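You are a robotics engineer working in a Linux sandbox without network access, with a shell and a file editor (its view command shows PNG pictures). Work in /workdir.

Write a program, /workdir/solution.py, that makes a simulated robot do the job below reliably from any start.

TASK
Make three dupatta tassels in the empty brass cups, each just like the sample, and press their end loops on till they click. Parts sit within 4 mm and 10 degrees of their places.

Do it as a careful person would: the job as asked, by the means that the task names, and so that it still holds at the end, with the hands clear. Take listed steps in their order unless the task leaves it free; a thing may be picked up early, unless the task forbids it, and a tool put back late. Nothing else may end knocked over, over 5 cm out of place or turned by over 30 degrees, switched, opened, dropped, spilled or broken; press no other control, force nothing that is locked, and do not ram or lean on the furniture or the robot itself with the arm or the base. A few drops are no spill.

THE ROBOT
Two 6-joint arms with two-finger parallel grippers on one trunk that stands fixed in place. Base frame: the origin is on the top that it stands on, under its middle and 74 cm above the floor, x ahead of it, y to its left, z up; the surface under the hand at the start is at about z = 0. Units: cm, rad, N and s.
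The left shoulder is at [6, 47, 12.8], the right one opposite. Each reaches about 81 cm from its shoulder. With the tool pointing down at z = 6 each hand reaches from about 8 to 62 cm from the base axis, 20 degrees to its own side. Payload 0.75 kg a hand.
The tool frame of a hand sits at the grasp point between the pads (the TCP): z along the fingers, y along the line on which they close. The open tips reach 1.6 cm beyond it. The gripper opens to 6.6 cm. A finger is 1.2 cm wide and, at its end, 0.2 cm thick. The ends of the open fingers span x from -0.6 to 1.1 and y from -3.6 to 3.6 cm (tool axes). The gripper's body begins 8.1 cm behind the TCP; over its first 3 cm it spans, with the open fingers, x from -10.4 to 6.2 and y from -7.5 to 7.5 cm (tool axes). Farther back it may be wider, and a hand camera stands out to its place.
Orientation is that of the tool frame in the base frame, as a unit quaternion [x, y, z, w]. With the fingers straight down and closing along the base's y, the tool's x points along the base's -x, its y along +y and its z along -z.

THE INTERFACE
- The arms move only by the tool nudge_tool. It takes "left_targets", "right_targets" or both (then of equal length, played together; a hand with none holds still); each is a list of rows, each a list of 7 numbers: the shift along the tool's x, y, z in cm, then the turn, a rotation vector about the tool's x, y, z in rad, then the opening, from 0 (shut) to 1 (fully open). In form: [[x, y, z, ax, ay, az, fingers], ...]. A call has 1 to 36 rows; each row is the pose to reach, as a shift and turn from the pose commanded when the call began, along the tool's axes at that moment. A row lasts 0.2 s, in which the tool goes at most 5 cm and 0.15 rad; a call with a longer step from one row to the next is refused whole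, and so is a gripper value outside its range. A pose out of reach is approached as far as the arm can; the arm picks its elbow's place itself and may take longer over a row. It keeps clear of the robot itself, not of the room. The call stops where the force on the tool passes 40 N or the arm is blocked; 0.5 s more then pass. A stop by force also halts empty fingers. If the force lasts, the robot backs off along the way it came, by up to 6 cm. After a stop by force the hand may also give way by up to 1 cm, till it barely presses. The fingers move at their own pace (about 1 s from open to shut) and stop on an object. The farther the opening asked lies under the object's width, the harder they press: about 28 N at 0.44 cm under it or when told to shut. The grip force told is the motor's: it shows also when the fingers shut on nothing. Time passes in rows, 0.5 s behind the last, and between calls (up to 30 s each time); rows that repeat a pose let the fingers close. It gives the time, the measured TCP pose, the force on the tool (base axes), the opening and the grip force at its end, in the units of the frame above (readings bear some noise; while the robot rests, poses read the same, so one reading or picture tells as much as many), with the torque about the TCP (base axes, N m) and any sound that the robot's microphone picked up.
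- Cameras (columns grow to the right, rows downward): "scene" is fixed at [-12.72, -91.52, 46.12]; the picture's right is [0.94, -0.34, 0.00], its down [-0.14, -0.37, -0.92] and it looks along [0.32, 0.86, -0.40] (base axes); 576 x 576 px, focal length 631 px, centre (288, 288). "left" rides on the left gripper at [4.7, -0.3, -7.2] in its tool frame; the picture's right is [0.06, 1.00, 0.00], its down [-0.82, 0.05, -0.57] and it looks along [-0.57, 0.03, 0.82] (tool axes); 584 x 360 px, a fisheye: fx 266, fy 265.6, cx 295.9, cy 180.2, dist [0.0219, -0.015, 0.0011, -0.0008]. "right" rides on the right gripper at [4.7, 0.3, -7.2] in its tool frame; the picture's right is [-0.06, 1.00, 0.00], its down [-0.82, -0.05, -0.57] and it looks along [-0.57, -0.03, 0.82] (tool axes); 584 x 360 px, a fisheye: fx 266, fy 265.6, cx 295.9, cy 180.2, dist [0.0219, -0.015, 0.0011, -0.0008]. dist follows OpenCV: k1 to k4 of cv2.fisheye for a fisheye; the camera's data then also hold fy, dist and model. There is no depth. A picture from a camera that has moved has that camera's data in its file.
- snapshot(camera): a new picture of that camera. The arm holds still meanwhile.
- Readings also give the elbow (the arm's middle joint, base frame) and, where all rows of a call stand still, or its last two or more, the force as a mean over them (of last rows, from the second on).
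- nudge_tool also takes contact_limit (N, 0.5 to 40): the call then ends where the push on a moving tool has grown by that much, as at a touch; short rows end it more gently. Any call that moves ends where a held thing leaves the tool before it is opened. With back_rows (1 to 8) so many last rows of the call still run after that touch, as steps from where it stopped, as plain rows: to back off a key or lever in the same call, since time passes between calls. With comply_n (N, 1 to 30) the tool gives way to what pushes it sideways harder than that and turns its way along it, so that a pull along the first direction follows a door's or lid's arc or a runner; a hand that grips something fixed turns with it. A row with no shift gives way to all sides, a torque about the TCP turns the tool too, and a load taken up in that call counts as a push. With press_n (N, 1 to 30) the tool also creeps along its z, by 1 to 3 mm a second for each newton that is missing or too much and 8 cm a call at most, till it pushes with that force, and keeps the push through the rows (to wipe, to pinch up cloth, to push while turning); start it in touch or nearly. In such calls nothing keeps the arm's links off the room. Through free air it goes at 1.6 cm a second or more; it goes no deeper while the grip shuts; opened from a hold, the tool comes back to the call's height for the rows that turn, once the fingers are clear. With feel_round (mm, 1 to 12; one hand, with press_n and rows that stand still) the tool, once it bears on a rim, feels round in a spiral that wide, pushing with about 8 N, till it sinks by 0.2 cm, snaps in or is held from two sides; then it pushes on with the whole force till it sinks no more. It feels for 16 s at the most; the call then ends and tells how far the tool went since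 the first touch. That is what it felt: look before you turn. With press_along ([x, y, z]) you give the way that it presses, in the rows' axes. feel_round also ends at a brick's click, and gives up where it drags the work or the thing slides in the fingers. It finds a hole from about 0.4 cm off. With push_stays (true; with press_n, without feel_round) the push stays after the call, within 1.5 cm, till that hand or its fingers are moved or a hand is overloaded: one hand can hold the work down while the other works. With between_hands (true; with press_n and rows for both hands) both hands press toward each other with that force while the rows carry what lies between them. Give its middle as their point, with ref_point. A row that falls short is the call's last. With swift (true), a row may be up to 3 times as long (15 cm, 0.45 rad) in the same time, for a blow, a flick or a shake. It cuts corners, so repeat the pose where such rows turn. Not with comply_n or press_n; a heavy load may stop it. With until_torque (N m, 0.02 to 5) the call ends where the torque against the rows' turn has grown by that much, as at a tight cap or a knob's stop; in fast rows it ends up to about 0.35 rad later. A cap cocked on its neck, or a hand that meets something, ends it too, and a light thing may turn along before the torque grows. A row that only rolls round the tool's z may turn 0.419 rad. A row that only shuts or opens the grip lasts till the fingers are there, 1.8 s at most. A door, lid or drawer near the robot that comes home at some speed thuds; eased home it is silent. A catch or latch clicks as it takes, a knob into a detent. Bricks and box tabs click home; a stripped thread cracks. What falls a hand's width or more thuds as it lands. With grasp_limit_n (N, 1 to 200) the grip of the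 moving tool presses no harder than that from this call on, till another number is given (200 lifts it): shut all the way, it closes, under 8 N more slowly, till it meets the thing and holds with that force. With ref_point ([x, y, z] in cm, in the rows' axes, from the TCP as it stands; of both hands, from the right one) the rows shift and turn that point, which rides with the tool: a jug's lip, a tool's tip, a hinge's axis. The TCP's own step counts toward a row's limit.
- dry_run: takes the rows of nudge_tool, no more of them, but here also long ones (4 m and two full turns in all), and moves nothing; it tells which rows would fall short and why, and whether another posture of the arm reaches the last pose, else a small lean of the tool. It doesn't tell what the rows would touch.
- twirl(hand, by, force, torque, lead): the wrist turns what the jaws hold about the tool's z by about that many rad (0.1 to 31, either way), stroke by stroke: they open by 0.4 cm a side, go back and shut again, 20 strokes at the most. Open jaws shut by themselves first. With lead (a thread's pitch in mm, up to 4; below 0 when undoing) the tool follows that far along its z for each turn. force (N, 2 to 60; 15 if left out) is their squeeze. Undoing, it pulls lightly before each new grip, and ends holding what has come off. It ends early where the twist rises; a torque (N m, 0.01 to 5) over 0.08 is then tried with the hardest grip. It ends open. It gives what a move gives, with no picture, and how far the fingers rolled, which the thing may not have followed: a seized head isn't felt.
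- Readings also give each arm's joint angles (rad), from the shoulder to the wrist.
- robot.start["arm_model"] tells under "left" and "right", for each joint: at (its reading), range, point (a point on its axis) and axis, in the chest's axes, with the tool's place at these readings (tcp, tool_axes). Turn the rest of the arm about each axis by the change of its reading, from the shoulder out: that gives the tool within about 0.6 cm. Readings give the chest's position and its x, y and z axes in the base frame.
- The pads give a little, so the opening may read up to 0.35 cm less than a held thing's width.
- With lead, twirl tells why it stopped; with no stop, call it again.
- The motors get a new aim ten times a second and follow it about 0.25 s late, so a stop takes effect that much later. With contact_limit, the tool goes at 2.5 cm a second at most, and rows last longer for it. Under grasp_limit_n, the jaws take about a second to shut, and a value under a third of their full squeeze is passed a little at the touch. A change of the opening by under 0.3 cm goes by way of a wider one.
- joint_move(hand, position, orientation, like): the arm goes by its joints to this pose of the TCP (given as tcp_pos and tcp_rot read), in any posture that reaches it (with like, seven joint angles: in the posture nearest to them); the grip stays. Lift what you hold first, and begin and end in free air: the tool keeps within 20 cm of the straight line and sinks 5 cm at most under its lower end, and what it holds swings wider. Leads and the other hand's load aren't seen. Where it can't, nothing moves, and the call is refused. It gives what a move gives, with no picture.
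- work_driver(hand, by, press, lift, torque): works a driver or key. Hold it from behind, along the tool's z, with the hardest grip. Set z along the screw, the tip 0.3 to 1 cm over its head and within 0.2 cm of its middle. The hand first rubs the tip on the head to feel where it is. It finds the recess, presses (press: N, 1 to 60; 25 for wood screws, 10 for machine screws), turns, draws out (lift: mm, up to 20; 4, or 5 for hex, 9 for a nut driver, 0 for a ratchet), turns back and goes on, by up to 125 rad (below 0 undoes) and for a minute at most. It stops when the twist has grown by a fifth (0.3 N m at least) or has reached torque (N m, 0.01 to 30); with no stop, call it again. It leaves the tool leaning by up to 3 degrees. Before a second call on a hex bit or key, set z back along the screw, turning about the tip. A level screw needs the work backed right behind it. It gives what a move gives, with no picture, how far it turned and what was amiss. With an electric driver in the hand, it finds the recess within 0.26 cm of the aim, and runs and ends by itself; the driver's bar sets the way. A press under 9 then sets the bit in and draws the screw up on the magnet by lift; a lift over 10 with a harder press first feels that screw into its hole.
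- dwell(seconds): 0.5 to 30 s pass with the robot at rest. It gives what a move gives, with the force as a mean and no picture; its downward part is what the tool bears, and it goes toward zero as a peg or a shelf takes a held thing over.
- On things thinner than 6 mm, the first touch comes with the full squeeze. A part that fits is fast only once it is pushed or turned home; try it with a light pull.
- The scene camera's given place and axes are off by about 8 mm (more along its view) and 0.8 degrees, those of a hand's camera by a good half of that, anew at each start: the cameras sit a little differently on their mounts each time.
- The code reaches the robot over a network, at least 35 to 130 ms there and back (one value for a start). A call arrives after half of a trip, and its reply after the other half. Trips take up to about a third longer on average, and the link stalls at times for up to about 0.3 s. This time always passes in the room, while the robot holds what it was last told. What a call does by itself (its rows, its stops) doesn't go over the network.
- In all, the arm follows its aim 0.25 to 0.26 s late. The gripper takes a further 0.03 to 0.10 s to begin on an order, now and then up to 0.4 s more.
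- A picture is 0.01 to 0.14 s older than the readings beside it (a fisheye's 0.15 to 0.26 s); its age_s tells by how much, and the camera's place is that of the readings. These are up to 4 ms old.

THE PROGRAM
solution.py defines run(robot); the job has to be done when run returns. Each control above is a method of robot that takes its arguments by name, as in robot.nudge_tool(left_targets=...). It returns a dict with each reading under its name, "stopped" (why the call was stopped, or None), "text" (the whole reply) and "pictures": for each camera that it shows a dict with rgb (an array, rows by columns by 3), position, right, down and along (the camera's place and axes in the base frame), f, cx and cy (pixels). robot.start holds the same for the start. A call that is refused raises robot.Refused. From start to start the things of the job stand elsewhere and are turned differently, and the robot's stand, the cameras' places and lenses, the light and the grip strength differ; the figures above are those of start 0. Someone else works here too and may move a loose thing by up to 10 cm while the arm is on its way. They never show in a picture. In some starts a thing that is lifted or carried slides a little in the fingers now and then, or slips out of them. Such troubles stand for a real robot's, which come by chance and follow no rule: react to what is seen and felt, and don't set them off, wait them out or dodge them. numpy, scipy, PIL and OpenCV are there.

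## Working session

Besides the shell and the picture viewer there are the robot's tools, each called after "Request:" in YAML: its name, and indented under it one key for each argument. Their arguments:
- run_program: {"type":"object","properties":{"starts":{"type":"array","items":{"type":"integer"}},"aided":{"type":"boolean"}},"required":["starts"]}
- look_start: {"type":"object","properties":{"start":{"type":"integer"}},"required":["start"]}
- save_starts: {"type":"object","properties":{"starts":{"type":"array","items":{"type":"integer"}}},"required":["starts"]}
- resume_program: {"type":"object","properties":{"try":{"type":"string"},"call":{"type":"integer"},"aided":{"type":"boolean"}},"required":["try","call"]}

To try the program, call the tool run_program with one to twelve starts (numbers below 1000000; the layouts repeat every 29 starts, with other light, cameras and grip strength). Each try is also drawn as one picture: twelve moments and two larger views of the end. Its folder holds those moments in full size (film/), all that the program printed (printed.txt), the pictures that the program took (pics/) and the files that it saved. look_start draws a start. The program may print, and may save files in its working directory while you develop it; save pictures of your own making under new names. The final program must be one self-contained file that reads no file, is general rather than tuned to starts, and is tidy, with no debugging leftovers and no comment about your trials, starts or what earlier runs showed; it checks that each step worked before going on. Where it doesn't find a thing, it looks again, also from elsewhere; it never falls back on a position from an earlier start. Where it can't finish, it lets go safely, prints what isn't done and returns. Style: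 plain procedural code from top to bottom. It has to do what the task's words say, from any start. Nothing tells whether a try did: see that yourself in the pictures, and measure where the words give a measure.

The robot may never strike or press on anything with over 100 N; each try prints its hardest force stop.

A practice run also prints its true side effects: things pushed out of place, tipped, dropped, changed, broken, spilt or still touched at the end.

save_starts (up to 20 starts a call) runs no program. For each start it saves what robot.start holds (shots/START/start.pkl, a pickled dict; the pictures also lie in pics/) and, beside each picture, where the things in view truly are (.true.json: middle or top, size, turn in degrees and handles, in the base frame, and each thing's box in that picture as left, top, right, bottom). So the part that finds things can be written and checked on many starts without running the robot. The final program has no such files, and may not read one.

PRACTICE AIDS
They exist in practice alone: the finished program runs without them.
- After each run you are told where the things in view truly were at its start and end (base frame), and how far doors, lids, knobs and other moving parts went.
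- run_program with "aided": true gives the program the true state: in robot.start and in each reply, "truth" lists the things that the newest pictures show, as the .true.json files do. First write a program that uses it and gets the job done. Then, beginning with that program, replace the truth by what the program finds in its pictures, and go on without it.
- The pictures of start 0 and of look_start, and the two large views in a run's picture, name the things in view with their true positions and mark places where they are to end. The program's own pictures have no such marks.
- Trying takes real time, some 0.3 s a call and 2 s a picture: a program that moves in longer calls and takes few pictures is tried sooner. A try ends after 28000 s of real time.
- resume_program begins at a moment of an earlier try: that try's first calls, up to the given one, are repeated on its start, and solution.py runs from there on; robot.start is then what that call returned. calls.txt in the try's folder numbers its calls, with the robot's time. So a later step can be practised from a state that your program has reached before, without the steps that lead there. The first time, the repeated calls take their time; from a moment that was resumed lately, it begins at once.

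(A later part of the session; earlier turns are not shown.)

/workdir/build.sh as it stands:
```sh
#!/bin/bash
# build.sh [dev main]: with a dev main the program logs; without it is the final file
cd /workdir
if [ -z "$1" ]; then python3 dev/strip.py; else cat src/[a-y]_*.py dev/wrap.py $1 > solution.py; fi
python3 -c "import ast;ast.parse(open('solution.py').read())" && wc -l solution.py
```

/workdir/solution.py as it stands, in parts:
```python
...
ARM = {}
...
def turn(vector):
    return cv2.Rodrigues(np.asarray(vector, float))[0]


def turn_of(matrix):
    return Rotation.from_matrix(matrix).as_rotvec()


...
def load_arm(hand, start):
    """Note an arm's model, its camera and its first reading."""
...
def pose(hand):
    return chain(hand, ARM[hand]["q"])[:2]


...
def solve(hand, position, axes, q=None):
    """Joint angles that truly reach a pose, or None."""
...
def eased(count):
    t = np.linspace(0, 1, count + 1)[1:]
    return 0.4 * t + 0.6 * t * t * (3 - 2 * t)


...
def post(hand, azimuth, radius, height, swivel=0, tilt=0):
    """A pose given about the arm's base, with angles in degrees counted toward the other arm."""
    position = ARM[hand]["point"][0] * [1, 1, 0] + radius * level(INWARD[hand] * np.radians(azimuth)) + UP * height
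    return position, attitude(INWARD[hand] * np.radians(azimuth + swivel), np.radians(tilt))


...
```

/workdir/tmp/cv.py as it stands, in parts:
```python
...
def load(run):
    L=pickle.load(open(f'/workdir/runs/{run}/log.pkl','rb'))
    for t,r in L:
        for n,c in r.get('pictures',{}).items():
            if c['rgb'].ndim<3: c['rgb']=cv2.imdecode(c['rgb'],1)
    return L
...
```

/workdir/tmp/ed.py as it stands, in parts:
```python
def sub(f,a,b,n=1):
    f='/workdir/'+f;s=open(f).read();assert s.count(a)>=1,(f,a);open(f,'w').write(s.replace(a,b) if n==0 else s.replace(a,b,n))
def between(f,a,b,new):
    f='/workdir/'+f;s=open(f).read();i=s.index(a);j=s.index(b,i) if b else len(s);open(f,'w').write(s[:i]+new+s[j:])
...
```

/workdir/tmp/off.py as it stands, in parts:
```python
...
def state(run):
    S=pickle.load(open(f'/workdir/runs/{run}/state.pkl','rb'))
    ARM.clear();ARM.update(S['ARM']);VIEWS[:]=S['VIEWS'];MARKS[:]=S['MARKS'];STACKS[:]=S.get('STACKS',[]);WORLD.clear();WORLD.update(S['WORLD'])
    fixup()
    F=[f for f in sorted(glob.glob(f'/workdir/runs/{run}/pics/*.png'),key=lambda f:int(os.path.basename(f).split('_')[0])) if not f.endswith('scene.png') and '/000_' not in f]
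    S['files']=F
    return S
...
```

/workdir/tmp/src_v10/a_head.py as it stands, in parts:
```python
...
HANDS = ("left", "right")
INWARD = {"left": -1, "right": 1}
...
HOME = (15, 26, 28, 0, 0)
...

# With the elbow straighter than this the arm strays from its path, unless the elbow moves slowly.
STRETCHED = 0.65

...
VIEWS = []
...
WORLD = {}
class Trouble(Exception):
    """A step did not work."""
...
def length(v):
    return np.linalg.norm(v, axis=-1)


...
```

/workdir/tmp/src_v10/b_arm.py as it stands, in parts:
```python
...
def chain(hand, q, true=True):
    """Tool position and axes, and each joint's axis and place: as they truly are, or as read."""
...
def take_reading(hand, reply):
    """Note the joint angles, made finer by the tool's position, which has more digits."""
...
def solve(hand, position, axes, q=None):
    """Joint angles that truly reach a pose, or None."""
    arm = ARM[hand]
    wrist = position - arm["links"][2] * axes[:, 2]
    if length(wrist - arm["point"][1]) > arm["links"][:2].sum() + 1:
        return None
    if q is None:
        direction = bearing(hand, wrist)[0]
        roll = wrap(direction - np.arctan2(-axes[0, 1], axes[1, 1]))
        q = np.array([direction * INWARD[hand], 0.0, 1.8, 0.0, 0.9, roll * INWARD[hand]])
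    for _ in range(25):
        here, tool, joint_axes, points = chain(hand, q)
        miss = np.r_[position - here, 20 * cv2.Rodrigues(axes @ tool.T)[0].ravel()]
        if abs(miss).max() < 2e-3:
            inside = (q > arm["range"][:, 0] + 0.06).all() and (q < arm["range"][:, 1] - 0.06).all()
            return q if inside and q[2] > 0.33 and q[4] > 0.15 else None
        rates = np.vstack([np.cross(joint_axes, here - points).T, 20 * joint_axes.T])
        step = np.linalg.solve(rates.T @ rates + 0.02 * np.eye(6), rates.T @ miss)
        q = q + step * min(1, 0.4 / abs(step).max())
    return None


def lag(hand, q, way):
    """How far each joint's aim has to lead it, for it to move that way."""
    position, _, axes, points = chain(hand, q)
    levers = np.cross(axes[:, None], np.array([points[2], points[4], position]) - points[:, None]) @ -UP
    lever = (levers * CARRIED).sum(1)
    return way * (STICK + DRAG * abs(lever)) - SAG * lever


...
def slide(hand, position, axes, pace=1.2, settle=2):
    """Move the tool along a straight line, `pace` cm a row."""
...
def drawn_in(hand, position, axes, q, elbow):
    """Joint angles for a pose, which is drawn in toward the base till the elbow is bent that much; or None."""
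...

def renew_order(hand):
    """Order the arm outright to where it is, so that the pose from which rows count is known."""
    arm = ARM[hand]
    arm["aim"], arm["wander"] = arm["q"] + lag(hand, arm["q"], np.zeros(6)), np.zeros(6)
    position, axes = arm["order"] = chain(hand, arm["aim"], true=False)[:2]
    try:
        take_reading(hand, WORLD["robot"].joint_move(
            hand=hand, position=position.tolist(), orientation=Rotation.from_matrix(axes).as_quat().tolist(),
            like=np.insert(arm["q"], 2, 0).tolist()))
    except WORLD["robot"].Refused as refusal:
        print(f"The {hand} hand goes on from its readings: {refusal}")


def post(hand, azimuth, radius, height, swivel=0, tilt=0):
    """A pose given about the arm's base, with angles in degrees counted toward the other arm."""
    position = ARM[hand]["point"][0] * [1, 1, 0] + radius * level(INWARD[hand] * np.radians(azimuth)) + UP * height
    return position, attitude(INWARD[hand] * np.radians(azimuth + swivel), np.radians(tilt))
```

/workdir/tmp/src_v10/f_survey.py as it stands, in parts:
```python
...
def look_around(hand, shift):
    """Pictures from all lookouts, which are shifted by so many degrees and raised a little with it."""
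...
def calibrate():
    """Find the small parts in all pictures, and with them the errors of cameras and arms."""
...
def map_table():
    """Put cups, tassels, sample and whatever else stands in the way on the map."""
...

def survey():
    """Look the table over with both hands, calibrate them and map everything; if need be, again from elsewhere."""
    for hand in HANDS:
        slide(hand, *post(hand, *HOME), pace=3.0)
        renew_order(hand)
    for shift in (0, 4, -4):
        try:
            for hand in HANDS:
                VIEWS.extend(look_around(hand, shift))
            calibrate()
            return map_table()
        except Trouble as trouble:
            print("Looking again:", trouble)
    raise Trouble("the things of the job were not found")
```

View /workdir/runs/026_start230/film.png

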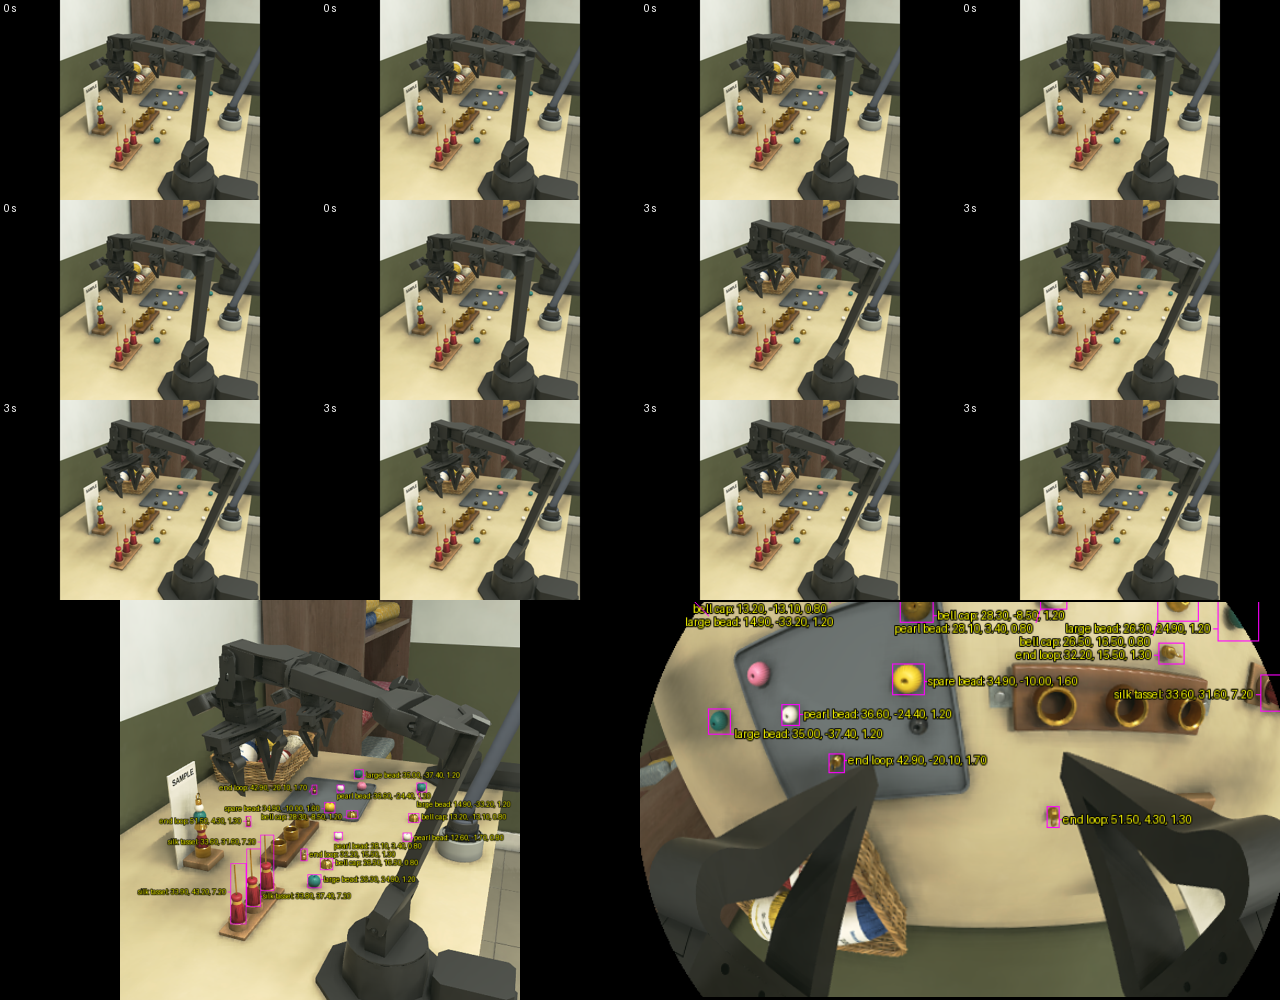

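```bash
cd /workdir && python3 - <<'E'
import pickle,glob,numpy as np
np.set_printoptions(precision=2,suppress=True,linewidth=200)
fs=sorted(glob.glob('shots/*/start.pkl'),key=lambda f:int(f.split('/')[1]))
print(len(fs))
for f in fs:
    s=pickle.load(open(f,'rb'))
    print(f.split('/')[1],*[str(np.array(s[h+'_tcp_pos']))+str(np.array(s[h+'_joint angles'])) for h in('left','right')])
print(s['arm_model']['right']['range'])
E
python3 - <<'E'
import glob,json,numpy as np
np.set_printoptions(precision=2,suppress=True,linewidth=200)
seen={}
for d in sorted(glob.glob('/workdir/runs/*_start*')):
    n=int(d.split('start')[-1].split('_')[0])
    try: j=[json.load(open(d+f'/pics/000_{h}.json')) for h in('left','right')]
    except Exception as e: continue
    seen[n]=j
for n in sorted(seen):
    print(n,n%29,*[str(np.array(c['position']))+str(np.array(c['along'])) for c in seen[n]])
E
```

```text
30
0 [39.53 46.96 20.44][ 0.   -0.07  0.    1.73 -0.    1.49  0.  ] [ 28.7  -30.45  31.8 ][ 0.63 -0.21  0.    1.5   0.    1.86  0.63]
1 [29.07  0.3  22.62][1.11 0.74 0.   0.44 0.   1.97 1.11] [ 32.27 -26.63  26.89][ 0.66 -0.07  0.    1.52  0.    1.71  0.66]
2 [33.73 11.04 25.83][0.92 0.38 0.   0.95 0.   1.83 0.91] [ 32.5  -14.13  27.73][0.89 0.26 0.   1.07 0.   1.83 0.89]
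3 [35.16  4.54 22.42][0.97 0.68 0.   0.55 0.   1.93 0.97] [ 31.24 -27.88  30.  ][ 0.65 -0.11  0.    1.46  0.    1.81  0.65]
4 [39.68 47.03 28.84][-0.   -0.05  0.    1.43  0.    1.77 -0.  ] [ 27.19 -37.89  29.34][ 0.41 -0.4   0.    1.75 -0.    1.8   0.41]
5 [32.02 15.17 25.88][0.89 0.2  0.   1.21 0.   1.74 0.88] [ 32.35 -14.35  22.59][0.89 0.22 0.   1.3  0.   1.64 0.89]
6 [31.68 15.86 22.68][0.88 0.16 0.   1.38 0.   1.62 0.88] [ 31.38 -16.41  27.26][0.88 0.15 0.   1.23 0.   1.77 0.87]
7 [34.78  6.68 22.48][0.95 0.55 0.   0.78 0.   1.83 0.95] [ 36.1  -21.06  22.66][0.71 0.14 0.   1.41 0.   1.61 0.71]
8 [34.59  7.88 24.65][0.94 0.52 0.   0.75 0.   1.88 0.94] [ 29.42 -19.78  31.  ][0.86 0.05 0.   1.24 0.   1.87 0.86]
9 [30.62 17.86 24.79][0.87 0.09 0.   1.4  0.   1.67 0.87] [34.31 -8.96 24.77][0.93 0.46 0.   0.85 0.   1.84 0.93]
10 [35.1   5.04 22.45][0.96 0.65 0.   0.61 0.   1.9  0.96] [ 30.98 -17.1   26.68][0.87 0.12 0.   1.29 0.   1.74 0.87]
11 [28.8   3.55 26.84][1.09 0.63 0.   0.48 0.   2.04 1.09] [ 30.21 -28.93  32.17][ 0.64 -0.14  0.    1.41 -0.    1.88  0.64]
12 [32.63 13.8  24.86][0.9  0.25 0.   1.18 0.   1.73 0.89] [ 33.75 -10.65  22.52][0.92 0.36 0.   1.08 0.   1.71 0.92]
13 [32.98 12.97 22.54][0.9  0.27 0.   1.22 0.   1.66 0.9 ] [ 32.31 -14.4   22.64][0.89 0.21 0.   1.3  0.   1.64 0.89]
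14 [39.67 46.97 28.67][ 0.   -0.05  0.    1.44 -0.    1.77  0.  ] [ 31.84 -37.85  29.2 ][ 0.34 -0.26  0.    1.63 -0.    1.77  0.34]
15 [32.64 13.95 27.67][0.89 0.27 0.   1.05 0.   1.83 0.89] [ 32.66 -13.66  25.02][0.9  0.25 0.   1.16 0.   1.74 0.89]
16 [39.67 46.97 28.5 ][ 0.   -0.05  0.    1.44 -0.    1.76  0.  ] [ 36.25 -45.61  28.84][ 0.04 -0.17  0.    1.55  0.    1.76  0.04]
17 [33.91 10.37 25.17][0.92 0.4  0.   0.94 0.   1.82 0.92] [ 33.19 -12.47  22.56][0.9  0.29 0.   1.19 0.   1.67 0.9 ]
18 [33.19 12.39 22.54][0.91 0.3  0.   1.18 0.   1.68 0.9 ] [ 33.94 -24.43  22.69][0.68 0.01 0.   1.57 0.01 1.58 0.68]
19 [35.8  21.78 22.64][0.7  0.11 0.   1.44 0.   1.6  0.7 ] [ 33.57 -11.27  22.57][0.91 0.34 0.   1.12 0.   1.7  0.91]
20 [35.    5.67 22.48][0.96 0.6  0.   0.68 0.   1.87 0.96] [ 40.46 -26.72  22.59][0.53 0.15 0.   1.39 0.   1.62 0.53]
21 [29.54 19.56 30.38][ 0.86  0.05  0.    1.25 -0.    1.85  0.86] [34.5  -8.04 22.51][0.94 0.48 0.   0.9  0.   1.78 0.94]
22 [31.06 17.05 25.47][0.87 0.12 0.   1.33 0.   1.7  0.87] [33.98 -9.92 22.55][0.92 0.39 0.   1.03 0.   1.73 0.92]
23 [35.12  5.12 22.4 ][0.96 0.64 0.   0.62 0.   1.89 0.96] [ 42.96 -35.64  22.68][ 0.3   0.1   0.    1.45 -0.    1.6   0.3 ]
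24 [39.57 47.11 22.19][-0.   -0.07  0.    1.67 -0.    1.55 -0.  ] [ 38.15 -39.04  22.73][ 0.24 -0.09  0.    1.68  0.    1.56  0.24]
25 [33.98 10.24 25.87][0.92 0.41 0.   0.89 0.   1.85 0.92] [ 30.35 -18.27  29.16][0.87 0.09 0.   1.24 0.   1.82 0.87]
26 [33.94 10.36 25.31][0.92 0.4  0.   0.92 0.   1.83 0.92] [ 29.21 -20.11  31.07][0.86 0.03 0.   1.25 0.   1.87 0.85]
27 [32.77 25.97 27.58][ 0.67 -0.04  0.    1.47  0.    1.73  0.66] [28.9  -2.15 22.46][1.1  0.6  0.   0.7  0.   1.86 1.09]
28 [34.45  8.25 22.46][ 0.94  0.47  0.    0.91 -0.    1.77  0.94] [ 31.76 -15.76  22.7 ][0.88 0.16 0.   1.37 0.   1.62 0.88]
230 [36.36 32.24 22.71][ 0.45 -0.07  0.    1.65  0.    1.57  0.45] [35.43 -3.06 21.07][0.98 0.9  0.   0.18 0.   2.1  0.98]
[[-3.05433, 3.05433], [-1.81514, 1.22173], [0.0, 0.0], [0.03491, 3.10669], [-3.05433, 3.05433], [-1.8326, 2.19911], [-3.05433, 3.05433]]
0 0 [34.87 46.66 27.65][ 0.57  0.04 -0.82] [ 24.03 -30.21  38.96][ 0.57 -0.04 -0.82]
1 1 [24.35 -0.03 29.74][ 0.57  0.04 -0.82] [ 27.65 -26.39  34.05][ 0.57 -0.04 -0.82]
2 2 [29.02 10.68 33.  ][ 0.57  0.04 -0.82] [ 27.82 -13.92  34.88][ 0.57 -0.04 -0.82]
3 3 [30.47  4.16 29.6 ][ 0.57  0.04 -0.82] [ 26.62 -27.5   37.16][ 0.57 -0.04 -0.82]
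4 4 [35.   46.77 36.05][ 0.57  0.03 -0.82] [ 22.41 -37.5   36.48][ 0.57 -0.04 -0.82]
5 5 [27.33 14.83 33.06][ 0.57  0.04 -0.82] [ 27.59 -14.09  29.75][ 0.57 -0.04 -0.82]
7 7 [30.1   6.32 29.67][ 0.57  0.04 -0.82] [ 31.33 -20.63  29.83][ 0.57 -0.04 -0.82]
8 8 [29.89  7.5  31.87][ 0.57  0.04 -0.82] [ 24.82 -19.44  38.19][ 0.57 -0.04 -0.82]
9 9 [25.92 17.53 31.97][ 0.57  0.04 -0.82] [29.64 -8.71 31.96][ 0.57 -0.04 -0.82]
10 10 [30.39  4.68 29.65][ 0.57  0.04 -0.82] [ 26.36 -16.83  33.84][ 0.57 -0.04 -0.82]
11 11 [24.12  3.19 34.01][ 0.57  0.04 -0.82] [ 25.61 -28.62  39.34][ 0.57 -0.04 -0.82]
12 12 [27.94 13.45 32.03][ 0.57  0.04 -0.82] [ 29.09 -10.37  29.68][ 0.57 -0.04 -0.82]
13 13 [28.26 12.63 29.74][ 0.57  0.04 -0.82] [ 27.69 -14.03  29.79][ 0.57 -0.04 -0.82]
14 14 [34.99 46.67 35.86][ 0.57  0.04 -0.82] [ 27.27 -37.59  36.35][ 0.57 -0.04 -0.82]
15 15 [27.93 13.58 34.85][ 0.57  0.04 -0.82] [ 28.17 -13.3   32.05][ 0.57 -0.04 -0.82]
16 16 [34.98 46.67 35.7 ][ 0.57  0.04 -0.82] [ 31.54 -45.46  36.02][ 0.57 -0.03 -0.82]
17 17 [29.21 10.03 32.36][ 0.57  0.04 -0.82] [ 28.56 -12.07  29.71][ 0.57 -0.04 -0.82]
18 18 [28.51 12.01 29.71][ 0.57  0.04 -0.82] [ 29.25 -24.24  29.86][ 0.57 -0.04 -0.82]
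19 19 [31.08 21.44 29.8 ][ 0.57  0.04 -0.82] [ 28.88 -11.03  29.76][ 0.57 -0.04 -0.82]
20 20 [30.29  5.33 29.65][ 0.57  0.04 -0.82] [ 35.76 -26.26  29.79][ 0.57 -0.04 -0.82]
21 21 [24.84 19.2  37.56][ 0.57  0.04 -0.82] [29.69 -7.68 29.67][ 0.57 -0.04 -0.82]
22 22 [26.35 16.72 32.64][ 0.57  0.04 -0.82] [29.19 -9.55 29.67][ 0.57 -0.04 -0.82]
23 23 [30.42  4.75 29.59][ 0.57  0.04 -0.82] [ 38.18 -35.27  29.81][ 0.57 -0.04 -0.82]
24 24 [34.89 46.82 29.37][ 0.56  0.04 -0.83] [ 33.51 -38.64  29.9 ][ 0.57 -0.03 -0.82]
25 25 [29.28  9.89 33.08][ 0.57  0.04 -0.82] [ 25.69 -18.02  36.31][ 0.57 -0.04 -0.82]
26 26 [29.26  9.98 32.49][ 0.57  0.04 -0.82] [ 24.53 -19.89  38.23][ 0.57 -0.04 -0.82]
27 27 [28.07 25.65 34.77][ 0.57  0.04 -0.82] [24.15 -1.87 29.59][ 0.57 -0.04 -0.82]
28 28 [29.74  7.87 29.63][ 0.57  0.04 -0.82] [ 26.99 -15.39  29.86][ 0.57 -0.04 -0.82]
30 1 [24.48  0.63 29.36][ 0.57  0.04 -0.82] [ 37.95 -34.27  29.84][ 0.56 -0.04 -0.82]
31 2 [28.93 10.88 29.77][ 0.57  0.04 -0.82] [ 28.65 -11.96  33.42][ 0.57 -0.04 -0.82]
34 5 [27.62 14.18 33.45][ 0.57  0.04 -0.82] [ 27.83 -13.94  31.98][ 0.57 -0.04 -0.82]
35 6 [27.61 14.17 29.83][ 0.57  0.04 -0.82] [29.22 -9.95 29.66][ 0.57 -0.04 -0.82]
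36 7 [29.59  8.55 29.72][ 0.57  0.04 -0.82] [ 32.23 -26.13  29.84][ 0.57 -0.04 -0.82]
38 9 [25.26 18.62 33.4 ][ 0.57  0.04 -0.82] [29.72 -8.4  29.66][ 0.57 -0.04 -0.82]
51 22 [26.95 15.63 33.1 ][ 0.57  0.04 -0.82] [29.43 -9.2  29.68][ 0.57 -0.04 -0.82]
54 25 [28.56 11.9  29.74][ 0.57  0.04 -0.82] [ 26.99 -15.09  29.75][ 0.57 -0.04 -0.82]
56 27 [29.69 29.27 29.91][ 0.57  0.04 -0.82] [ 34.82 -46.74  27.62][ 0.57 -0.03 -0.82]
57 28 [29.92  7.27 29.67][ 0.57  0.04 -0.82] [ 29.68 -23.58  29.89][ 0.57 -0.04 -0.82]
85 27 [31.72 30.12 34.57][ 0.57  0.04 -0.82] [24.42 -0.82 29.29][ 0.57 -0.04 -0.82]
86 28 [28.78 11.36 29.72][ 0.57  0.04 -0.82] [ 24.35 -19.79  35.7 ][ 0.57 -0.04 -0.82]
108 21 [25.24 18.6  32.95][ 0.57  0.04 -0.82] [23.35 -7.33 32.83][ 0.57 -0.04 -0.82]
109 22 [27.69 14.01 29.84][ 0.57  0.04 -0.82] [ 28.44 -11.93  29.72][ 0.57 -0.04 -0.82]
111 24 [34.83 46.8  27.58][ 0.57  0.03 -0.82] [ 23.34 -30.74  40.49][ 0.57 -0.04 -0.82]
116 0 [24.33 -0.32 29.57][ 0.57  0.05 -0.82] [ 32.5  -34.73  34.13][ 0.57 -0.04 -0.82]
120 4 [24.32 -0.37 29.61][ 0.57  0.04 -0.82] [ 25.3  -42.33  42.11][ 0.57 -0.04 -0.82]
200 26 [30.02  6.85 29.67][ 0.57  0.04 -0.82] [ 24.46 -20.06  37.15][ 0.57 -0.04 -0.82]
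201 27 [35.99 31.44 29.86][ 0.57  0.04 -0.82] [24.36 -1.05 29.62][ 0.57 -0.04 -0.82]
202 28 [28.64 11.71 34.11][ 0.57  0.04 -0.82] [ 31.77 -20.45  29.83][ 0.57 -0.04 -0.82]
203 0 [24.32  0.46 29.6 ][ 0.57  0.04 -0.82] [ 27.86 -39.35  41.76][ 0.57 -0.03 -0.82]
204 1 [23.9  4.7 34.6][ 0.57  0.04 -0.82] [ 28.11 -25.73  34.65][ 0.57 -0.04 -0.82]
205 2 [27.38 14.72 29.78][ 0.57  0.04 -0.82] [ 25.75 -17.68  33.51][ 0.57 -0.04 -0.82]
206 3 [30.62  3.53 29.74][ 0.57  0.04 -0.82] [ 32.21 -25.48  32.08][ 0.57 -0.04 -0.82]
207 4 [34.9  46.78 27.65][ 0.57  0.03 -0.82] [ 24.32 -45.08  40.93][ 0.57 -0.03 -0.82]
208 5 [26.52 16.45 34.22][ 0.57  0.04 -0.82] [ 27.19 -15.23  33.47][ 0.57 -0.04 -0.82]
209 6 [28.15 12.94 29.8 ][ 0.57  0.04 -0.82] [ 27.   -15.26  29.79][ 0.57 -0.04 -0.82]
210 7 [30.    6.82 29.72][ 0.57  0.04 -0.82] [ 34.91 -26.22  29.86][ 0.57 -0.03 -0.82]
211 8 [30.47  4.15 29.57][ 0.57  0.05 -0.82] [ 26.73 -16.03  35.53][ 0.57 -0.04 -0.82]
212 9 [26.74 15.92 33.55][ 0.57  0.04 -0.82] [29.42 -9.03 31.94][ 0.57 -0.04 -0.82]
213 10 [29.79  7.88 29.72][ 0.57  0.04 -0.82] [ 25.28 -18.53  36.79][ 0.57 -0.04 -0.82]
214 11 [24.33  0.09 29.44][ 0.57  0.05 -0.82] [ 32.01 -39.84  38.29][ 0.57 -0.04 -0.82]
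215 12 [31.71 20.38 29.8 ][ 0.57  0.04 -0.82] [ 27.63 -13.78  29.78][ 0.57 -0.04 -0.82]
216 13 [28.84 11.07 29.71][ 0.57  0.04 -0.82] [ 26.09 -17.28  34.67][ 0.57 -0.04 -0.82]
217 14 [34.89 46.67 27.61][ 0.57  0.04 -0.82] [ 30.11 -48.66  40.77][ 0.57 -0.03 -0.82]
218 15 [31.93 19.95 29.82][ 0.57  0.04 -0.82] [ 28.28 -12.72  29.8 ][ 0.57 -0.04 -0.82]
219 16 [24.35 -0.41 29.65][ 0.57  0.04 -0.82] [ 29.09 -31.11  33.94][ 0.57 -0.03 -0.82]
220 17 [27.09 15.28 29.76][ 0.57  0.04 -0.82] [ 22.18 -10.81  34.94][ 0.57 -0.04 -0.82]
221 18 [22.9   8.5  34.83][ 0.57  0.04 -0.82] [ 32.04 -19.57  29.81][ 0.57 -0.04 -0.82]
222 19 [31.49 20.71 29.8 ][ 0.57  0.04 -0.82] [29.29 -9.16 29.74][ 0.57 -0.04 -0.82]
223 20 [30.54  3.52 29.63][ 0.57  0.04 -0.82] [ 33.52 -29.96  29.84][ 0.57 -0.04 -0.82]
224 21 [31.61 20.54 29.79][ 0.57  0.04 -0.82] [ 28.81 -11.25  29.75][ 0.57 -0.04 -0.82]
225 22 [27.57 14.31 29.83][ 0.57  0.04 -0.82] [ 28.39 -12.11  29.75][ 0.57 -0.04 -0.82]
226 23 [30.46  4.2  29.62][ 0.57  0.05 -0.82] [ 30.77 -26.78  35.17][ 0.57 -0.04 -0.82]
227 24 [34.87 46.82 27.61][ 0.56  0.04 -0.82] [ 25.26 -28.83  39.05][ 0.57 -0.04 -0.82]
228 25 [29.7   8.15 29.7 ][ 0.57  0.04 -0.82] [ 29.96 -23.14  29.86][ 0.57 -0.04 -0.82]
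229 26 [30.25  5.81 29.64][ 0.57  0.04 -0.82] [ 33.95 -24.65  29.8 ][ 0.57 -0.04 -0.82]
230 27 [31.69 31.94 29.91][ 0.57  0.04 -0.82] [30.9  -2.51 28.29][ 0.56 -0.06 -0.83]
231 28 [29.53  9.07 29.66][ 0.57  0.04 -0.82] [ 29.94 -23.    29.87][ 0.57 -0.04 -0.82]
232 0 [24.25  1.39 29.62][ 0.57  0.04 -0.82] [ 25.   -33.39  42.46][ 0.57 -0.04 -0.82]
233 1 [24.24  1.7  29.62][ 0.57  0.05 -0.82] [ 23.75 -20.87  37.72][ 0.57 -0.04 -0.82]
239 7 [23.55  6.17 34.33][ 0.57  0.04 -0.82] [ 28.47 -25.04  34.46][ 0.57 -0.04 -0.82]
```

```bash
cd /workdir && cat > tmp/t230.py <<'E'
import pickle,glob,sys,numpy as np
sys.path.insert(0,'/workdir')
import solution as S
np.set_printoptions(precision=2,suppress=True,linewidth=200)
s=pickle.load(open('shots/230/start.pkl','rb'))
for h in S.HANDS: S.load_arm(h,s)
h='right';q=S.ARM[h]['q'];here,tool=S.pose(h);p,a=S.post(h,*S.HOME);tw=S.turn_of(a@tool.T)
for t in S.eased(13):
    P,A=here+t*(p-here),S.turn(t*tw)@tool
    print(round(t,2),S.solve(h,P,A,q),S.solve(h,P,A))
E
python3 tmp/t230.py
```

```text
0.04 None [0.97 0.69 0.58 0.   1.91 0.95]
0.1 None [ 0.95  0.56  0.79 -0.    1.83  0.92]
0.17 None [ 0.92  0.44  0.97 -0.    1.76  0.87]
0.26 None [ 0.88  0.33  1.13 -0.    1.72  0.81]
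0.35 None [ 0.84  0.21  1.27 -0.    1.68  0.74]
0.45 None [ 0.78  0.11  1.39 -0.    1.66  0.66]
0.55 None [ 0.72  0.01  1.49 -0.    1.66  0.57]
0.65 None [ 0.64 -0.08  1.57 -0.    1.66  0.47]
0.74 None [ 0.56 -0.16  1.63 -0.    1.67  0.36]
0.83 None [ 0.47 -0.22  1.67 -0.    1.69  0.26]
0.9 None [ 0.39 -0.26  1.7  -0.    1.71  0.15]
0.96 None [ 0.32 -0.3   1.72 -0.    1.72  0.06]
1.0 None [ 0.26 -0.31  1.72  0.    1.73 -0.  ]
```

```bash
cd /workdir && cat >> tmp/t230.py <<'E'
print('reach of wrist by elbow')
for e in np.arange(0.0,0.6,0.06):
    k=q.copy();k[2]=e;pts=S.chain(h,k)[3];print(round(e,2),round(S.length(pts[4]-pts[1]),3))
g=S.drawn_in(h,*S.pose(h),None,S.STRETCHED);print(q,g)
for t in np.linspace(0,1,6): print(S.chain(h,q+t*(g-q))[0])
E
python3 tmp/t230.py | tail -18
```

```text
reach of wrist by elbow
0.0 60.297
0.06 60.448
0.12 60.544
0.18 60.585
0.24 60.572
0.3 60.505
0.36 60.383
0.42 60.207
0.48 59.976
0.54 59.692
[0.98 0.9  0.18 0.   2.1  0.98] [0.98 0.63 0.68 0.   1.86 0.98]
[35.42 -3.07 21.07]
[35.34 -3.19 21.21]
[35.19 -3.41 21.29]
[34.97 -3.74 21.29]
[34.67 -4.19 21.21]
[34.3  -4.73 21.07]
```

```bash
cd /workdir/tmp && cat > e2.py <<'E'
from ed import *
between(B,'def renew_order','def post(','''def renew_order(hand):
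    """Order the arm outright to where it is, so that the pose from which rows count is known.

    An arm that is all but straight is drawn in a little, since no straight path can be solved from there."""
    arm = ARM[hand]
    bent = drawn_in(hand, *pose(hand), None, STRETCHED) if arm["q"][2] < STRAIGHT else None
    goal = arm["q"] if bent is None else bent
    arm["aim"], arm["wander"] = goal + lag(hand, goal, np.zeros(6)), np.zeros(6)
    position, axes = arm["order"] = chain(hand, arm["aim"], true=False)[:2]
    try:
        take_reading(hand, WORLD["robot"].joint_move(
            hand=hand, position=position.tolist(), orientation=Rotation.from_matrix(axes).as_quat().tolist(),
            like=np.insert(goal, 2, 0).tolist()))
    except WORLD["robot"].Refused as refusal:
        print(f"The {hand} hand goes on from its readings: {refusal}")


''')
sub(B,'q[2] > 0.33 and','q[2] > STRAIGHT and')
sub(H,'''# With the elbow straighter than this the arm strays from its path, unless the elbow moves slowly.
STRETCHED = 0.65''','''# Elbow angles. A stretched arm strays from its path unless the elbow moves slowly; a straight one can't be steered.
STRETCHED, STRAIGHT = 0.65, 0.33''')
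sub(B,'''        q = np.array([direction * INWARD[hand], 0.0, 1.8, 0.0, 0.9, roll * INWARD[hand]])
''','''        q = np.array([direction * INWARD[hand], 0.0, 1.8, 0.0, 0.9, roll * INWARD[hand]])
    q = np.r_[q[:2], max(q[2], STRAIGHT), q[3:]]
''')
between(F,'def survey',None,'''def survey():
    """Look the table over with both hands, calibrate them and map everything; if need be, again from elsewhere."""
    for shift in (0, 4, -4):
        try:
            for hand in HANDS:
                renew_order(hand)
                slide(hand, *post(hand, *HOME), pace=3.0)
                renew_order(hand)
            for hand in HANDS:
                VIEWS.extend(look_around(hand, shift))
            calibrate()
            return map_table()
        except Trouble as trouble:
            print("Looking again:", trouble)
    raise Trouble("the things of the job were not found")


''')
E
python3 e2.py && cd .. && ./build.sh && python3 dev/lint.py; python3 tmp/t230.py | head -13; cat src/d_map.py
```

```text
2294 solution.py
unused top: ['run']
axes_of undefined {'columns'}
[]
0.04 [0.97 0.69 0.58 0.   1.91 0.95] [0.97 0.69 0.58 0.   1.91 0.95]
0.1 [ 0.95  0.56  0.79 -0.    1.83  0.92] [ 0.95  0.56  0.79 -0.    1.83  0.92]
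0.17 [ 0.92  0.44  0.97 -0.    1.76  0.87] [ 0.92  0.44  0.97 -0.    1.76  0.87]
0.26 [ 0.88  0.33  1.13 -0.    1.72  0.81] [ 0.88  0.33  1.13 -0.    1.72  0.81]
0.35 [ 0.84  0.21  1.27 -0.    1.68  0.74] [ 0.84  0.21  1.27 -0.    1.68  0.74]
0.45 [ 0.78  0.11  1.39 -0.    1.66  0.66] [ 0.78  0.11  1.39 -0.    1.66  0.66]
0.55 [ 0.72  0.01  1.49 -0.    1.66  0.57] [ 0.72  0.01  1.49 -0.    1.66  0.57]
0.65 [ 0.64 -0.08  1.57 -0.    1.66  0.47] [ 0.64 -0.08  1.57 -0.    1.66  0.47]
0.74 [ 0.56 -0.16  1.63 -0.    1.67  0.36] [ 0.56 -0.16  1.63 -0.    1.67  0.36]
0.83 [ 0.47 -0.22  1.67 -0.    1.69  0.26] [ 0.47 -0.22  1.67 -0.    1.69  0.26]
0.9 [ 0.39 -0.26  1.7  -0.    1.71  0.15] [ 0.39 -0.26  1.7  -0.    1.71  0.15]
0.96 [ 0.32 -0.3   1.72 -0.    1.72  0.06] [ 0.32 -0.3   1.72 -0.    1.72  0.06]
1.0 [ 0.26 -0.31  1.72  0.    1.73 -0.  ] [ 0.26 -0.31  1.72  0.    1.73 -0.  ]
# ---------------------------------------------------------------- map and calibration

def new_mark(kind, foot, floor):
    """A thing on the map; its floor is the height it stands at.

    Of a part that lies, both tell where it would stand if it were turned upright about its middle."""
    MARKS.append({"kind": kind, "foot": np.array(foot, float), "floor": floor, "axis": UP, "there": True})
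    return MARKS[-1]


def foot_of(mark):
    """Where the lower end of a part is, however it lies."""
    return mark["foot"] + middle_of(mark["kind"]) * (UP - mark["axis"])


def adjust(rounds=2):
    """Fit both arms' errors, the readings' noise and the things' places to all sights."""
    views = [view for view in VIEWS if any("mark" in sight for sight in view["sights"])]
    marks = list({id(s["mark"]): s["mark"] for view in views for s in view["sights"] if "mark" in s}.values())
    size = len(ERROR_SPREAD)
    first_mark = 2 * size + 6 * len(views)
    column = {id(mark): first_mark + 3 * k for k, mark in enumerate(marks)}
    for _ in range(rounds):
        values, rows, columns, misses = [], [], [], []
        for k, view in enumerate(views):
            place_view(view)
            sights = [sight for sight in view["sights"] if "mark" in sight]
            points = np.array([s["mark"]["foot"] + UP * s["lift"] for s in sights])
            weight = np.array([s["weight"] for s in sights])
            miss = np.einsum("nij,nj->ni", weight, np.array([s["middle"] for s in sights]) - local(view, points))
            trust = 1 / np.sqrt(1 + (miss ** 2).sum(1) / 12)
            spins = np.vstack([np.eye(3)[:2], view["joint axes"], view["tool"].T])
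            hubs = np.vstack([view["joint points"][[0, 0]], view["joint points"], [view["tcp"]] * 3])
            sweep = np.cross(spins, points[:, None] - hubs)
            plain, own = np.tile(np.eye(3), (len(sights), 1, 1)), np.tile(view["tool"].T, (len(sights), 1, 1))
            rates = np.concatenate([-plain, -sweep[:, :8], -own, -sweep[:, 8:], -sweep[:, 2:8], plain], 1)
            rates = np.einsum("nij,nkj->nik", weight @ view["axes"].T * trust[:, None, None], rates)
            shared = np.r_[HANDS.index(view["hand"]) * size + np.arange(size), 2 * size + 6 * k + np.arange(6)]
            where = np.array([np.r_[shared, column[id(s["mark"])] + np.arange(3)] for s in sights])
            rows.append(np.repeat(sum(map(len, misses)) + np.arange(miss.size), where.shape[1]))
            columns.append(np.repeat(where, 3, 0).ravel())
            values.append(rates.ravel())
            misses.append((miss * trust[:, None]).ravel())
        firmness = [ERROR_SPREAD ** -2] * 2 + [JOINT_NOISE ** -2] * len(views)
        pull = [-ARM[hand]["errors"] for hand in HANDS] + [-view["noise"] for view in views]
        for mark in marks:
            drop = mark["floor"] - mark["foot"][2]
            firmness.append([1e-2, 1e-2, 1 / (0.02 ** 2 + (drop / 3) ** 2)])
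            pull.append(UP * drop)
        firmness, pull, misses = np.concatenate(firmness), np.concatenate(pull), np.concatenate(misses)
        rates = sparse.csr_matrix((np.concatenate(values), (np.concatenate(rows), np.concatenate(columns))),
                                  (len(misses), len(pull)))
        step = splu((rates.T @ rates + sparse.diags(firmness)).tocsc()).solve(rates.T @ misses + firmness * pull)
        for k, hand in enumerate(HANDS):
            ARM[hand]["errors"] = ARM[hand]["errors"] + step[k * size:(k + 1) * size]
        for k, view in enumerate(views):
            view["noise"] = view["noise"] + step[2 * size + 6 * k:][:6]
        for mark in marks:
            mark["foot"] = mark["foot"] + step[column[id(mark)]:][:3]
    for view in VIEWS:
        place_view(view)


def gather(views, gate):
    """Group sights of one kind that lie within the gate of each other into marks."""
    MARKS.clear()
    left = [(view, sight, ground_at(view, sight, sight["floor"])) for view in views for sight in view["sights"]]
    for _, sight, _ in left:
        sight.pop("mark", None)
    while left:
        places = np.array([place[:2] for _, _, place in left])
        kinds = np.array([sight["kind"] for _, sight, _ in left])
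        gaps = length(places[:, None] - places) + 99 * (kinds[:, None] != kinds)
        seed = np.maximum(1 - (gaps / gate) ** 2, 0).sum(1).argmax()
        group = {}
        for k in np.argsort(gaps[seed]):
            if gaps[seed, k] < gate:
                group.setdefault(id(left[k][0]), k)
        if len(group) < 2:
            break
        members = [left[k] for k in group.values()]
        floor = np.median([sight["floor"] for _, sight, _ in members] + [members[0][1]["floor"]] * (1 - len(group) % 2))
        foot = np.r_[np.mean([place[:2] for _, _, place in members], 0), floor]
        if all(length(mark["foot"] - foot) > 1.6 for mark in MARKS):
            mark = new_mark(str(kinds[seed]), foot, floor)
            for _, sight, _ in members:
                sight["mark"] = mark
        left = [item for k, item in enumerate(left) if k not in group.values()]


def mosaic(views, height):
    """A level plane as the views agree on it: their median colour in each cell."""
    size = TABLE[1] - TABLE[0]
    coarse = np.mgrid[:size[0], :size[1], :1].reshape(3, *size).transpose(1, 2, 0) + np.r_[TABLE[0] + 0.5, height]
    layers = np.empty((*size * CELLS, 3, len(views)), np.uint8)
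    for k, view in enumerate(views):
        pixels = pixels_of(view, coarse).astype(np.float32)
        clear = in_sight(view, pixels) & ~behind_fingers(view, pixels, 5) & (length(coarse - view["eye"]) < 58)
        layer = np.clip(128 * sample(colours(view), cv2.resize(pixels, None, fx=CELLS, fy=CELLS)), 0, 254)
        layer[cv2.resize(clear.astype(np.uint8), None, fx=CELLS, fy=CELLS) == 0] = 255
        layers[..., k] = layer
    layers.sort(kind="stable")
    count = (layers[..., :1, :] < 255).sum(-1, keepdims=True, dtype=np.int16)
    middle = np.take_along_axis(layers, (count - 1) // 2, -1)[..., 0]
    return np.where(count[..., 0] > 0, middle / np.float32(128), np.float32(1))


def cell_place(cell, height):
    return np.r_[TABLE[0] + (np.array(cell) + 0.5) / CELLS, height]


def cell_of(place):
    """A place as a point of a mosaic, the way OpenCV counts."""
    return np.round((place[:2] - TABLE[0]) * CELLS).astype(int)[::-1].tolist()


def ring_mean(image, inner, outer):
    """Mean of a mosaic over a ring round each cell."""
    reach = int(outer * CELLS) + 1
    radius = np.hypot(*np.mgrid[-reach:reach + 1, -reach:reach + 1]) / CELLS
    kernel = ((radius >= inner) & (radius <= outer)).astype(np.float32)
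    return cv2.filter2D(image, -1, kernel / kernel.sum())


def row_of_three(score, spacing, height):
    """The three evenly spaced places in a line whose lowest score is highest, and that score."""
    best = (-np.inf, None)
    for heading in np.radians(np.arange(0, 180, 1.5)):
        step = spacing * level(heading)
        row = score
        for side in (-1, 1):
            move = np.c_[np.eye(2), side * CELLS * step[1::-1]]
            row = np.minimum(row, cv2.warpAffine(score, move, score.shape[::-1]))
        if row.max() > best[0]:
            middle = cell_place(np.unravel_index(row.argmax(), row.shape), height)
            best = (row.max(), [middle - step, middle, middle + step])
    return best


def sight_mark(views, mark):
    """Tie the mark of a cup or a tassel to all views that show it well."""
    for view in views:
        distance = length(mark["foot"] - view["eye"])
        if mark["kind"] == "cup":
            sight = distance < 40 and view["eye"][2] - CUP_RIM > 0.5 * distance and fit_rim(view, mark["foot"])
        else:
            sight = distance < 45 and fit_outline(view, "tassel", mark["foot"], reach=3 + 130 / distance, hidden=2.2)
        if sight and (mark["kind"] == "cup" or sight["match"] > 0.55):
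            view["sights"].append({**sight, "mark": mark})


def find_cups(views):
    """Feet of the three empty cups."""
    image = mosaic(views, CUP_RIM)
    gold = 1.5 * image[..., 1] - image[..., 2]
    rim = ring_mean(gold, 1.35, 1.7)
    score, feet = row_of_three(np.minimum(rim - ring_mean(gold, 0, 1.0), rim - ring_mean(gold, 2.1, 2.6)),
                               CUP_SPACING, CUP_FLOOR)
    note("  cups", score)
    if score < 0.05:
        raise Trouble("the three empty cups were not found")
    return feet


def red_columns(views):
    """How much each cell looks like a standing tassel."""
    scores = []
    for height in (4.0, 7.0):
        red = np.clip(tints(mosaic(views, height))[0], 0, 0.7)
        scores.append(ring_mean(red, 0, 0.7) - 0.7 * ring_mean(red, 2.2, 3.2))
    return np.minimum(*scores)


def find_rack(red):
    """Feet of the three tassels in their rack."""
    score, feet = row_of_three(red, RACK_SPACING, RACK_FLOOR)
    note("  rack", score)
    if score < 0.2:
        raise Trouble("the three tassels were not found")
    return feet


def find_sample(views, red):
    """Foot of the sample: the tassel that has a large bead on it."""
    teal = np.clip(-tints(mosaic(views, SEAT["bead"] + middle_of("bead")))[0], 0, 0.7)
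    score = np.minimum(red, ring_mean(teal, 0, 0.8))
    note("  sample", score.max())
    if score.max() < 0.15:
        raise Trouble("the sample was not found")
    return cell_place(np.unravel_index(score.argmax(), score.shape), CUP_FLOOR)


def disc(radius):
    return cv2.getStructuringElement(cv2.MORPH_ELLIPSE, (2 * round(radius * CELLS) + 1,) * 2)


def patches(mask, radius):
    """Outlines of the patches of a mosaic's mask that hold a disc of that radius."""
    mask = cv2.morphologyEx(mask.astype(np.uint8), cv2.MORPH_OPEN, disc(radius))
    return cv2.findContours(mask, cv2.RETR_EXTERNAL, cv2.CHAIN_APPROX_SIMPLE)[0]


def map_clutter(views):
    """For each of a few heights, how far each cell is from clutter that high: tray rim, small things, basket."""
    image = mosaic(views, 1.0)
    red, blue, bright = tints(image)
    rim, small, basket = np.zeros((3, *red.shape), np.uint8)
    cv2.drawContours(small, patches((abs(red + 0.05) > 0.3) | (blue < -0.25) | (bright < -1.0), 0.5), -1, 1, -1)
    for mark in MARKS:
        if mark["there"] and mark["kind"] in LAYERS[1:]:
            cv2.circle(small, cell_of(mark["foot"]), 9, 0, -1)
    bluish = grounds(image)[1].astype(np.uint8)
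    for x, y, radius, _ in TRUNK:
        cv2.circle(bluish, cell_of([x, y]), int(CELLS * (radius + 1)), 0, -1)
    for tray in sorted(patches(bluish, 1.5), key=cv2.contourArea)[-1:]:
        WORLD["tray"] = cv2.boxPoints(cv2.minAreaRect(tray))
        cv2.polylines(rim, [np.round(WORLD["tray"]).astype(np.int32)], True, 1, 2)
    red, blue, bright = tints(cv2.GaussianBlur(image, (0, 0), 2))
    wicker = cv2.morphologyEx((red - blue > 0.13).astype(np.uint8), cv2.MORPH_CLOSE, disc(1.0))
    for x, y, radius, _ in WORLD["fixtures"]:
        cv2.circle(wicker, cell_of([x, y]), int(CELLS * (radius + 1)), 0, -1)
    pieces = [piece for piece in patches(wicker, 1.0) if cv2.arcLength(piece, True) > 70 * CELLS]
    for piece in pieces:
        cv2.fillConvexPoly(basket, cv2.convexHull(piece), 1)
    masks = {TRAY_RIM: rim, 2.8: small,
             8.8: cv2.dilate(basket, disc(1.75)), 11.5: basket, 16.5: cv2.erode(basket, disc(2.5))}
    return {top: cv2.distanceTransform(1 - mask, cv2.DIST_L2, 5) / CELLS for top, mask in masks.items()}


def floor_at(place):
    """The height of what a part would rest on at a place: the cups' block, the tray or the table."""
    if min(length(place[:2] - [x, y]) - radius for x, y, radius, top in WORLD["block"] if top == BLOCK_TOP) < -0.5:
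        return BLOCK_TOP
    return TRAY_FLOOR * ("tray" in WORLD and cv2.pointPolygonTest(WORLD["tray"], cell_of(place), False) > 0)
```

```bash
cd /workdir && ls dev; for f in dev/m1.py dev/m3.py; do echo "--- $f"; cat $f; done; python3 - <<'E'
import pickle
S=pickle.load(open('/workdir/runs/025_start221/state.pkl','rb'))
print(S['TRUTH'][:3]); print(set(t['name'] for t in S['TRUTH']))
E
df -h /workdir | tail -1; du -sh runs
```

```text
base.py
core.py
e1.py
e2.py
e3.py
e4.py
e5.py
e6.py
e7.py
kin.py
lint.py
m1.py
m10.py
m2.py
m3.py
m9.py
strip.py
wrap.py
--- dev/m1.py
def rep(h,tag,p,R):
    q,A=pose(h);print(tag,h,WORLD['time'],'goal',p,'err',q-p,'rot',np.degrees(turn_of(A@R.T)),'lag+',ARM[h]['lag'][1]*1e3,'lag-',ARM[h]['lag'][-1]*1e3)
def look(h,tag,p,R,via=None,tr=False):
    if solve(h,p,R) is None: print('skip',tag);return
    WORLD['tag']=tag
    go(h,*(via or []),(p,R));rep(h,tag,p,R)
    if tr:
        for i in range(3): trim(h,p,R,tries=1);rep(h,' trim',p,R)
    v=snap(h)
    for m in MARKS:
        if length(m['foot']-v['eye'])<30 and local(v,m['foot'])[2]>3:
            s=check_part(v,fit_outline(v,m['kind'],m['foot'],reach=6))
            if s and s['kind']==m['kind']: s['mark']=m;v['sights'].append(s);print('    ',m['kind'],round(s['size']),seen_at(v,s)-m['foot'],ground_at(v,s,m['floor'])-m['foot'],round(s['match'],2))
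def main(robot):
    WORLD['robot']=robot
    for h in HANDS: load_arm(h,robot.start)
    survey()
    print([(m['kind'],m['count'],m['foot']) for m in MARKS])
    V=list(VIEWS)
    cups=find_cups(V)[1];R=red_columns(V);rack=row_of_three(R,5.8,.8)[1]
    S=np.minimum(R,ring_mean(np.clip(-tints(mosaic(V,11.5))[0],0,.7),0,.8));smp=cell_place(np.unravel_index(S.argmax(),S.shape),0)
    WORLD.update(cups=cups,rack=rack,sample=smp);print(cups,rack,smp)
    def up(h): p,A=pose(h);return (np.r_[p[:2],25],A)
    def around(h,tag,X,specs,tr=False):
        a=bearing(h,X)[0]
        first=True
        for dy,t,back,z in specs:
            hd=a+np.radians(dy);p=X*[1,1,0]-back*level(hd)+UP*z;A=attitude(hd,np.radians(t))
            if solve(h,p,A) is None: print('skip',tag,dy,t);continue
            try: look(h,tag,p,A,[up(h),(np.r_[p[:2],25],A)] if first else None,tr)
            except Trouble as e: print(e)
            first=False
    h='left'
    around(h,'tassel',rack[1],[(0,30,4,19),(-25,35,4,18),(25,35,4,18)])
    around(h,'sample',smp,[(0,40,7,20),(25,45,6,18),(25,45,4,15),(25,45,4,11),(25,40,5,19)])
    around(h,'cup',cups[2],[(0,30,0,10),(25,30,0,8),(0,10,0,8)],True)
    go(h,up(h),post(h,*HOME))
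    h='right'
    for kind in('cap','bead','pearl','loop'):
        M=[m for m in MARKS if m['kind']==kind and m['count']>2 and m['foot'][0]<42 and m['foot'][1]<-10]
        if not M: continue
        m=min(M,key=lambda m:abs(bearing(h,m['foot'])[1]-45))
        around(h,kind,m['foot'],[(0,25,0,8),(0,25,0,5),(30,35,1,5.2),(-30,35,1,5.2),(0,0,0,5),(0,-20,-1,6)],kind=='cap')
    go(h,up(h))
    for hd,w in((0,6.6),(90,6.6),(90,2.5),(0,2.5)):
        go(h,(np.array([22,-40,14.]),attitude(np.radians(hd-20),0)));grip(h,w,4)
        c=robot.snapshot(camera='scene')['pictures']['scene'];WORLD['scene%d_%d'%(hd,w)]=(c,pose(h))
--- dev/m3.py
def main(robot):
    WORLD['robot']=robot
    for h in HANDS: load_arm(h,robot.start)
    h='right'
    slide(h,*post(h,*HOME),pace=3.0);renew_order(h)
    drive(h,joint_path(h,[ARM[h]['q'],solve(h,*post(h,30,48,24,0,18))],4))
    p0,a0=pose(h)
    def rec(tag,f,n):
        R=[]
        for k in range(n):
            f(k);p,a=pose(h);R.append(np.r_[(p-p0)*10,turn_of(a@a0.T)*1e3])
        R=np.array(R);print(tag,'std',R.std(0),'diff',np.diff(R,axis=0).std(0)/2**.5);print(np.round(R[:12,[0,1,2,5]].T,1))
    rec('1row',lambda k:send(h,[ARM[h]['aim']]),24)
    rec('6rows',lambda k:send(h,[ARM[h]['aim']]*6),24)
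    rec('dwell',lambda k:take_reading(h,robot.dwell(seconds=1)),6)
    rec('limit',lambda k:send(h,[ARM[h]['aim']]*2,contact_limit=30),16)
    q=ARM[h]['q'];a=ARM[h]['aim'];d=(solve(h,p0-3*UP,a0,q)-solve(h,p0,a0,q))/30
    rec('down',lambda k:send(h,[a+d*(k+1)]),30)
[{'name': 'silk tassel', 'centre': [21.2, 32.4, 7.2], 'size': [2.5, 2.5, 12.9], 'yaw': -87.0, 'tilt': 0, 'foot_top_z': [0.8, 13.7]}, {'name': 'bell cap', 'centre': [42.8, -49.8, 0.8], 'size': [2.5, 2.5, 1.6], 'yaw': -20.0, 'tilt': 0, 'foot_top_z': [0.0, 1.6]}, {'name': 'large bead', 'centre': [28.9, -21.4, 1.6], 'size': [2.6, 2.7, 2.3], 'yaw': -88.0, 'tilt': 0, 'foot_top_z': [0.4, 2.7]}]
{'large bead', 'ball of yarn', 'tassel stand', 'pearl bead', 'silk tassel', 'bead tray', 'end loop', 'bell cap', 'spare bead'}
/dev/vda        252G  6.2G   75G   8% /
4.2G	runs
```

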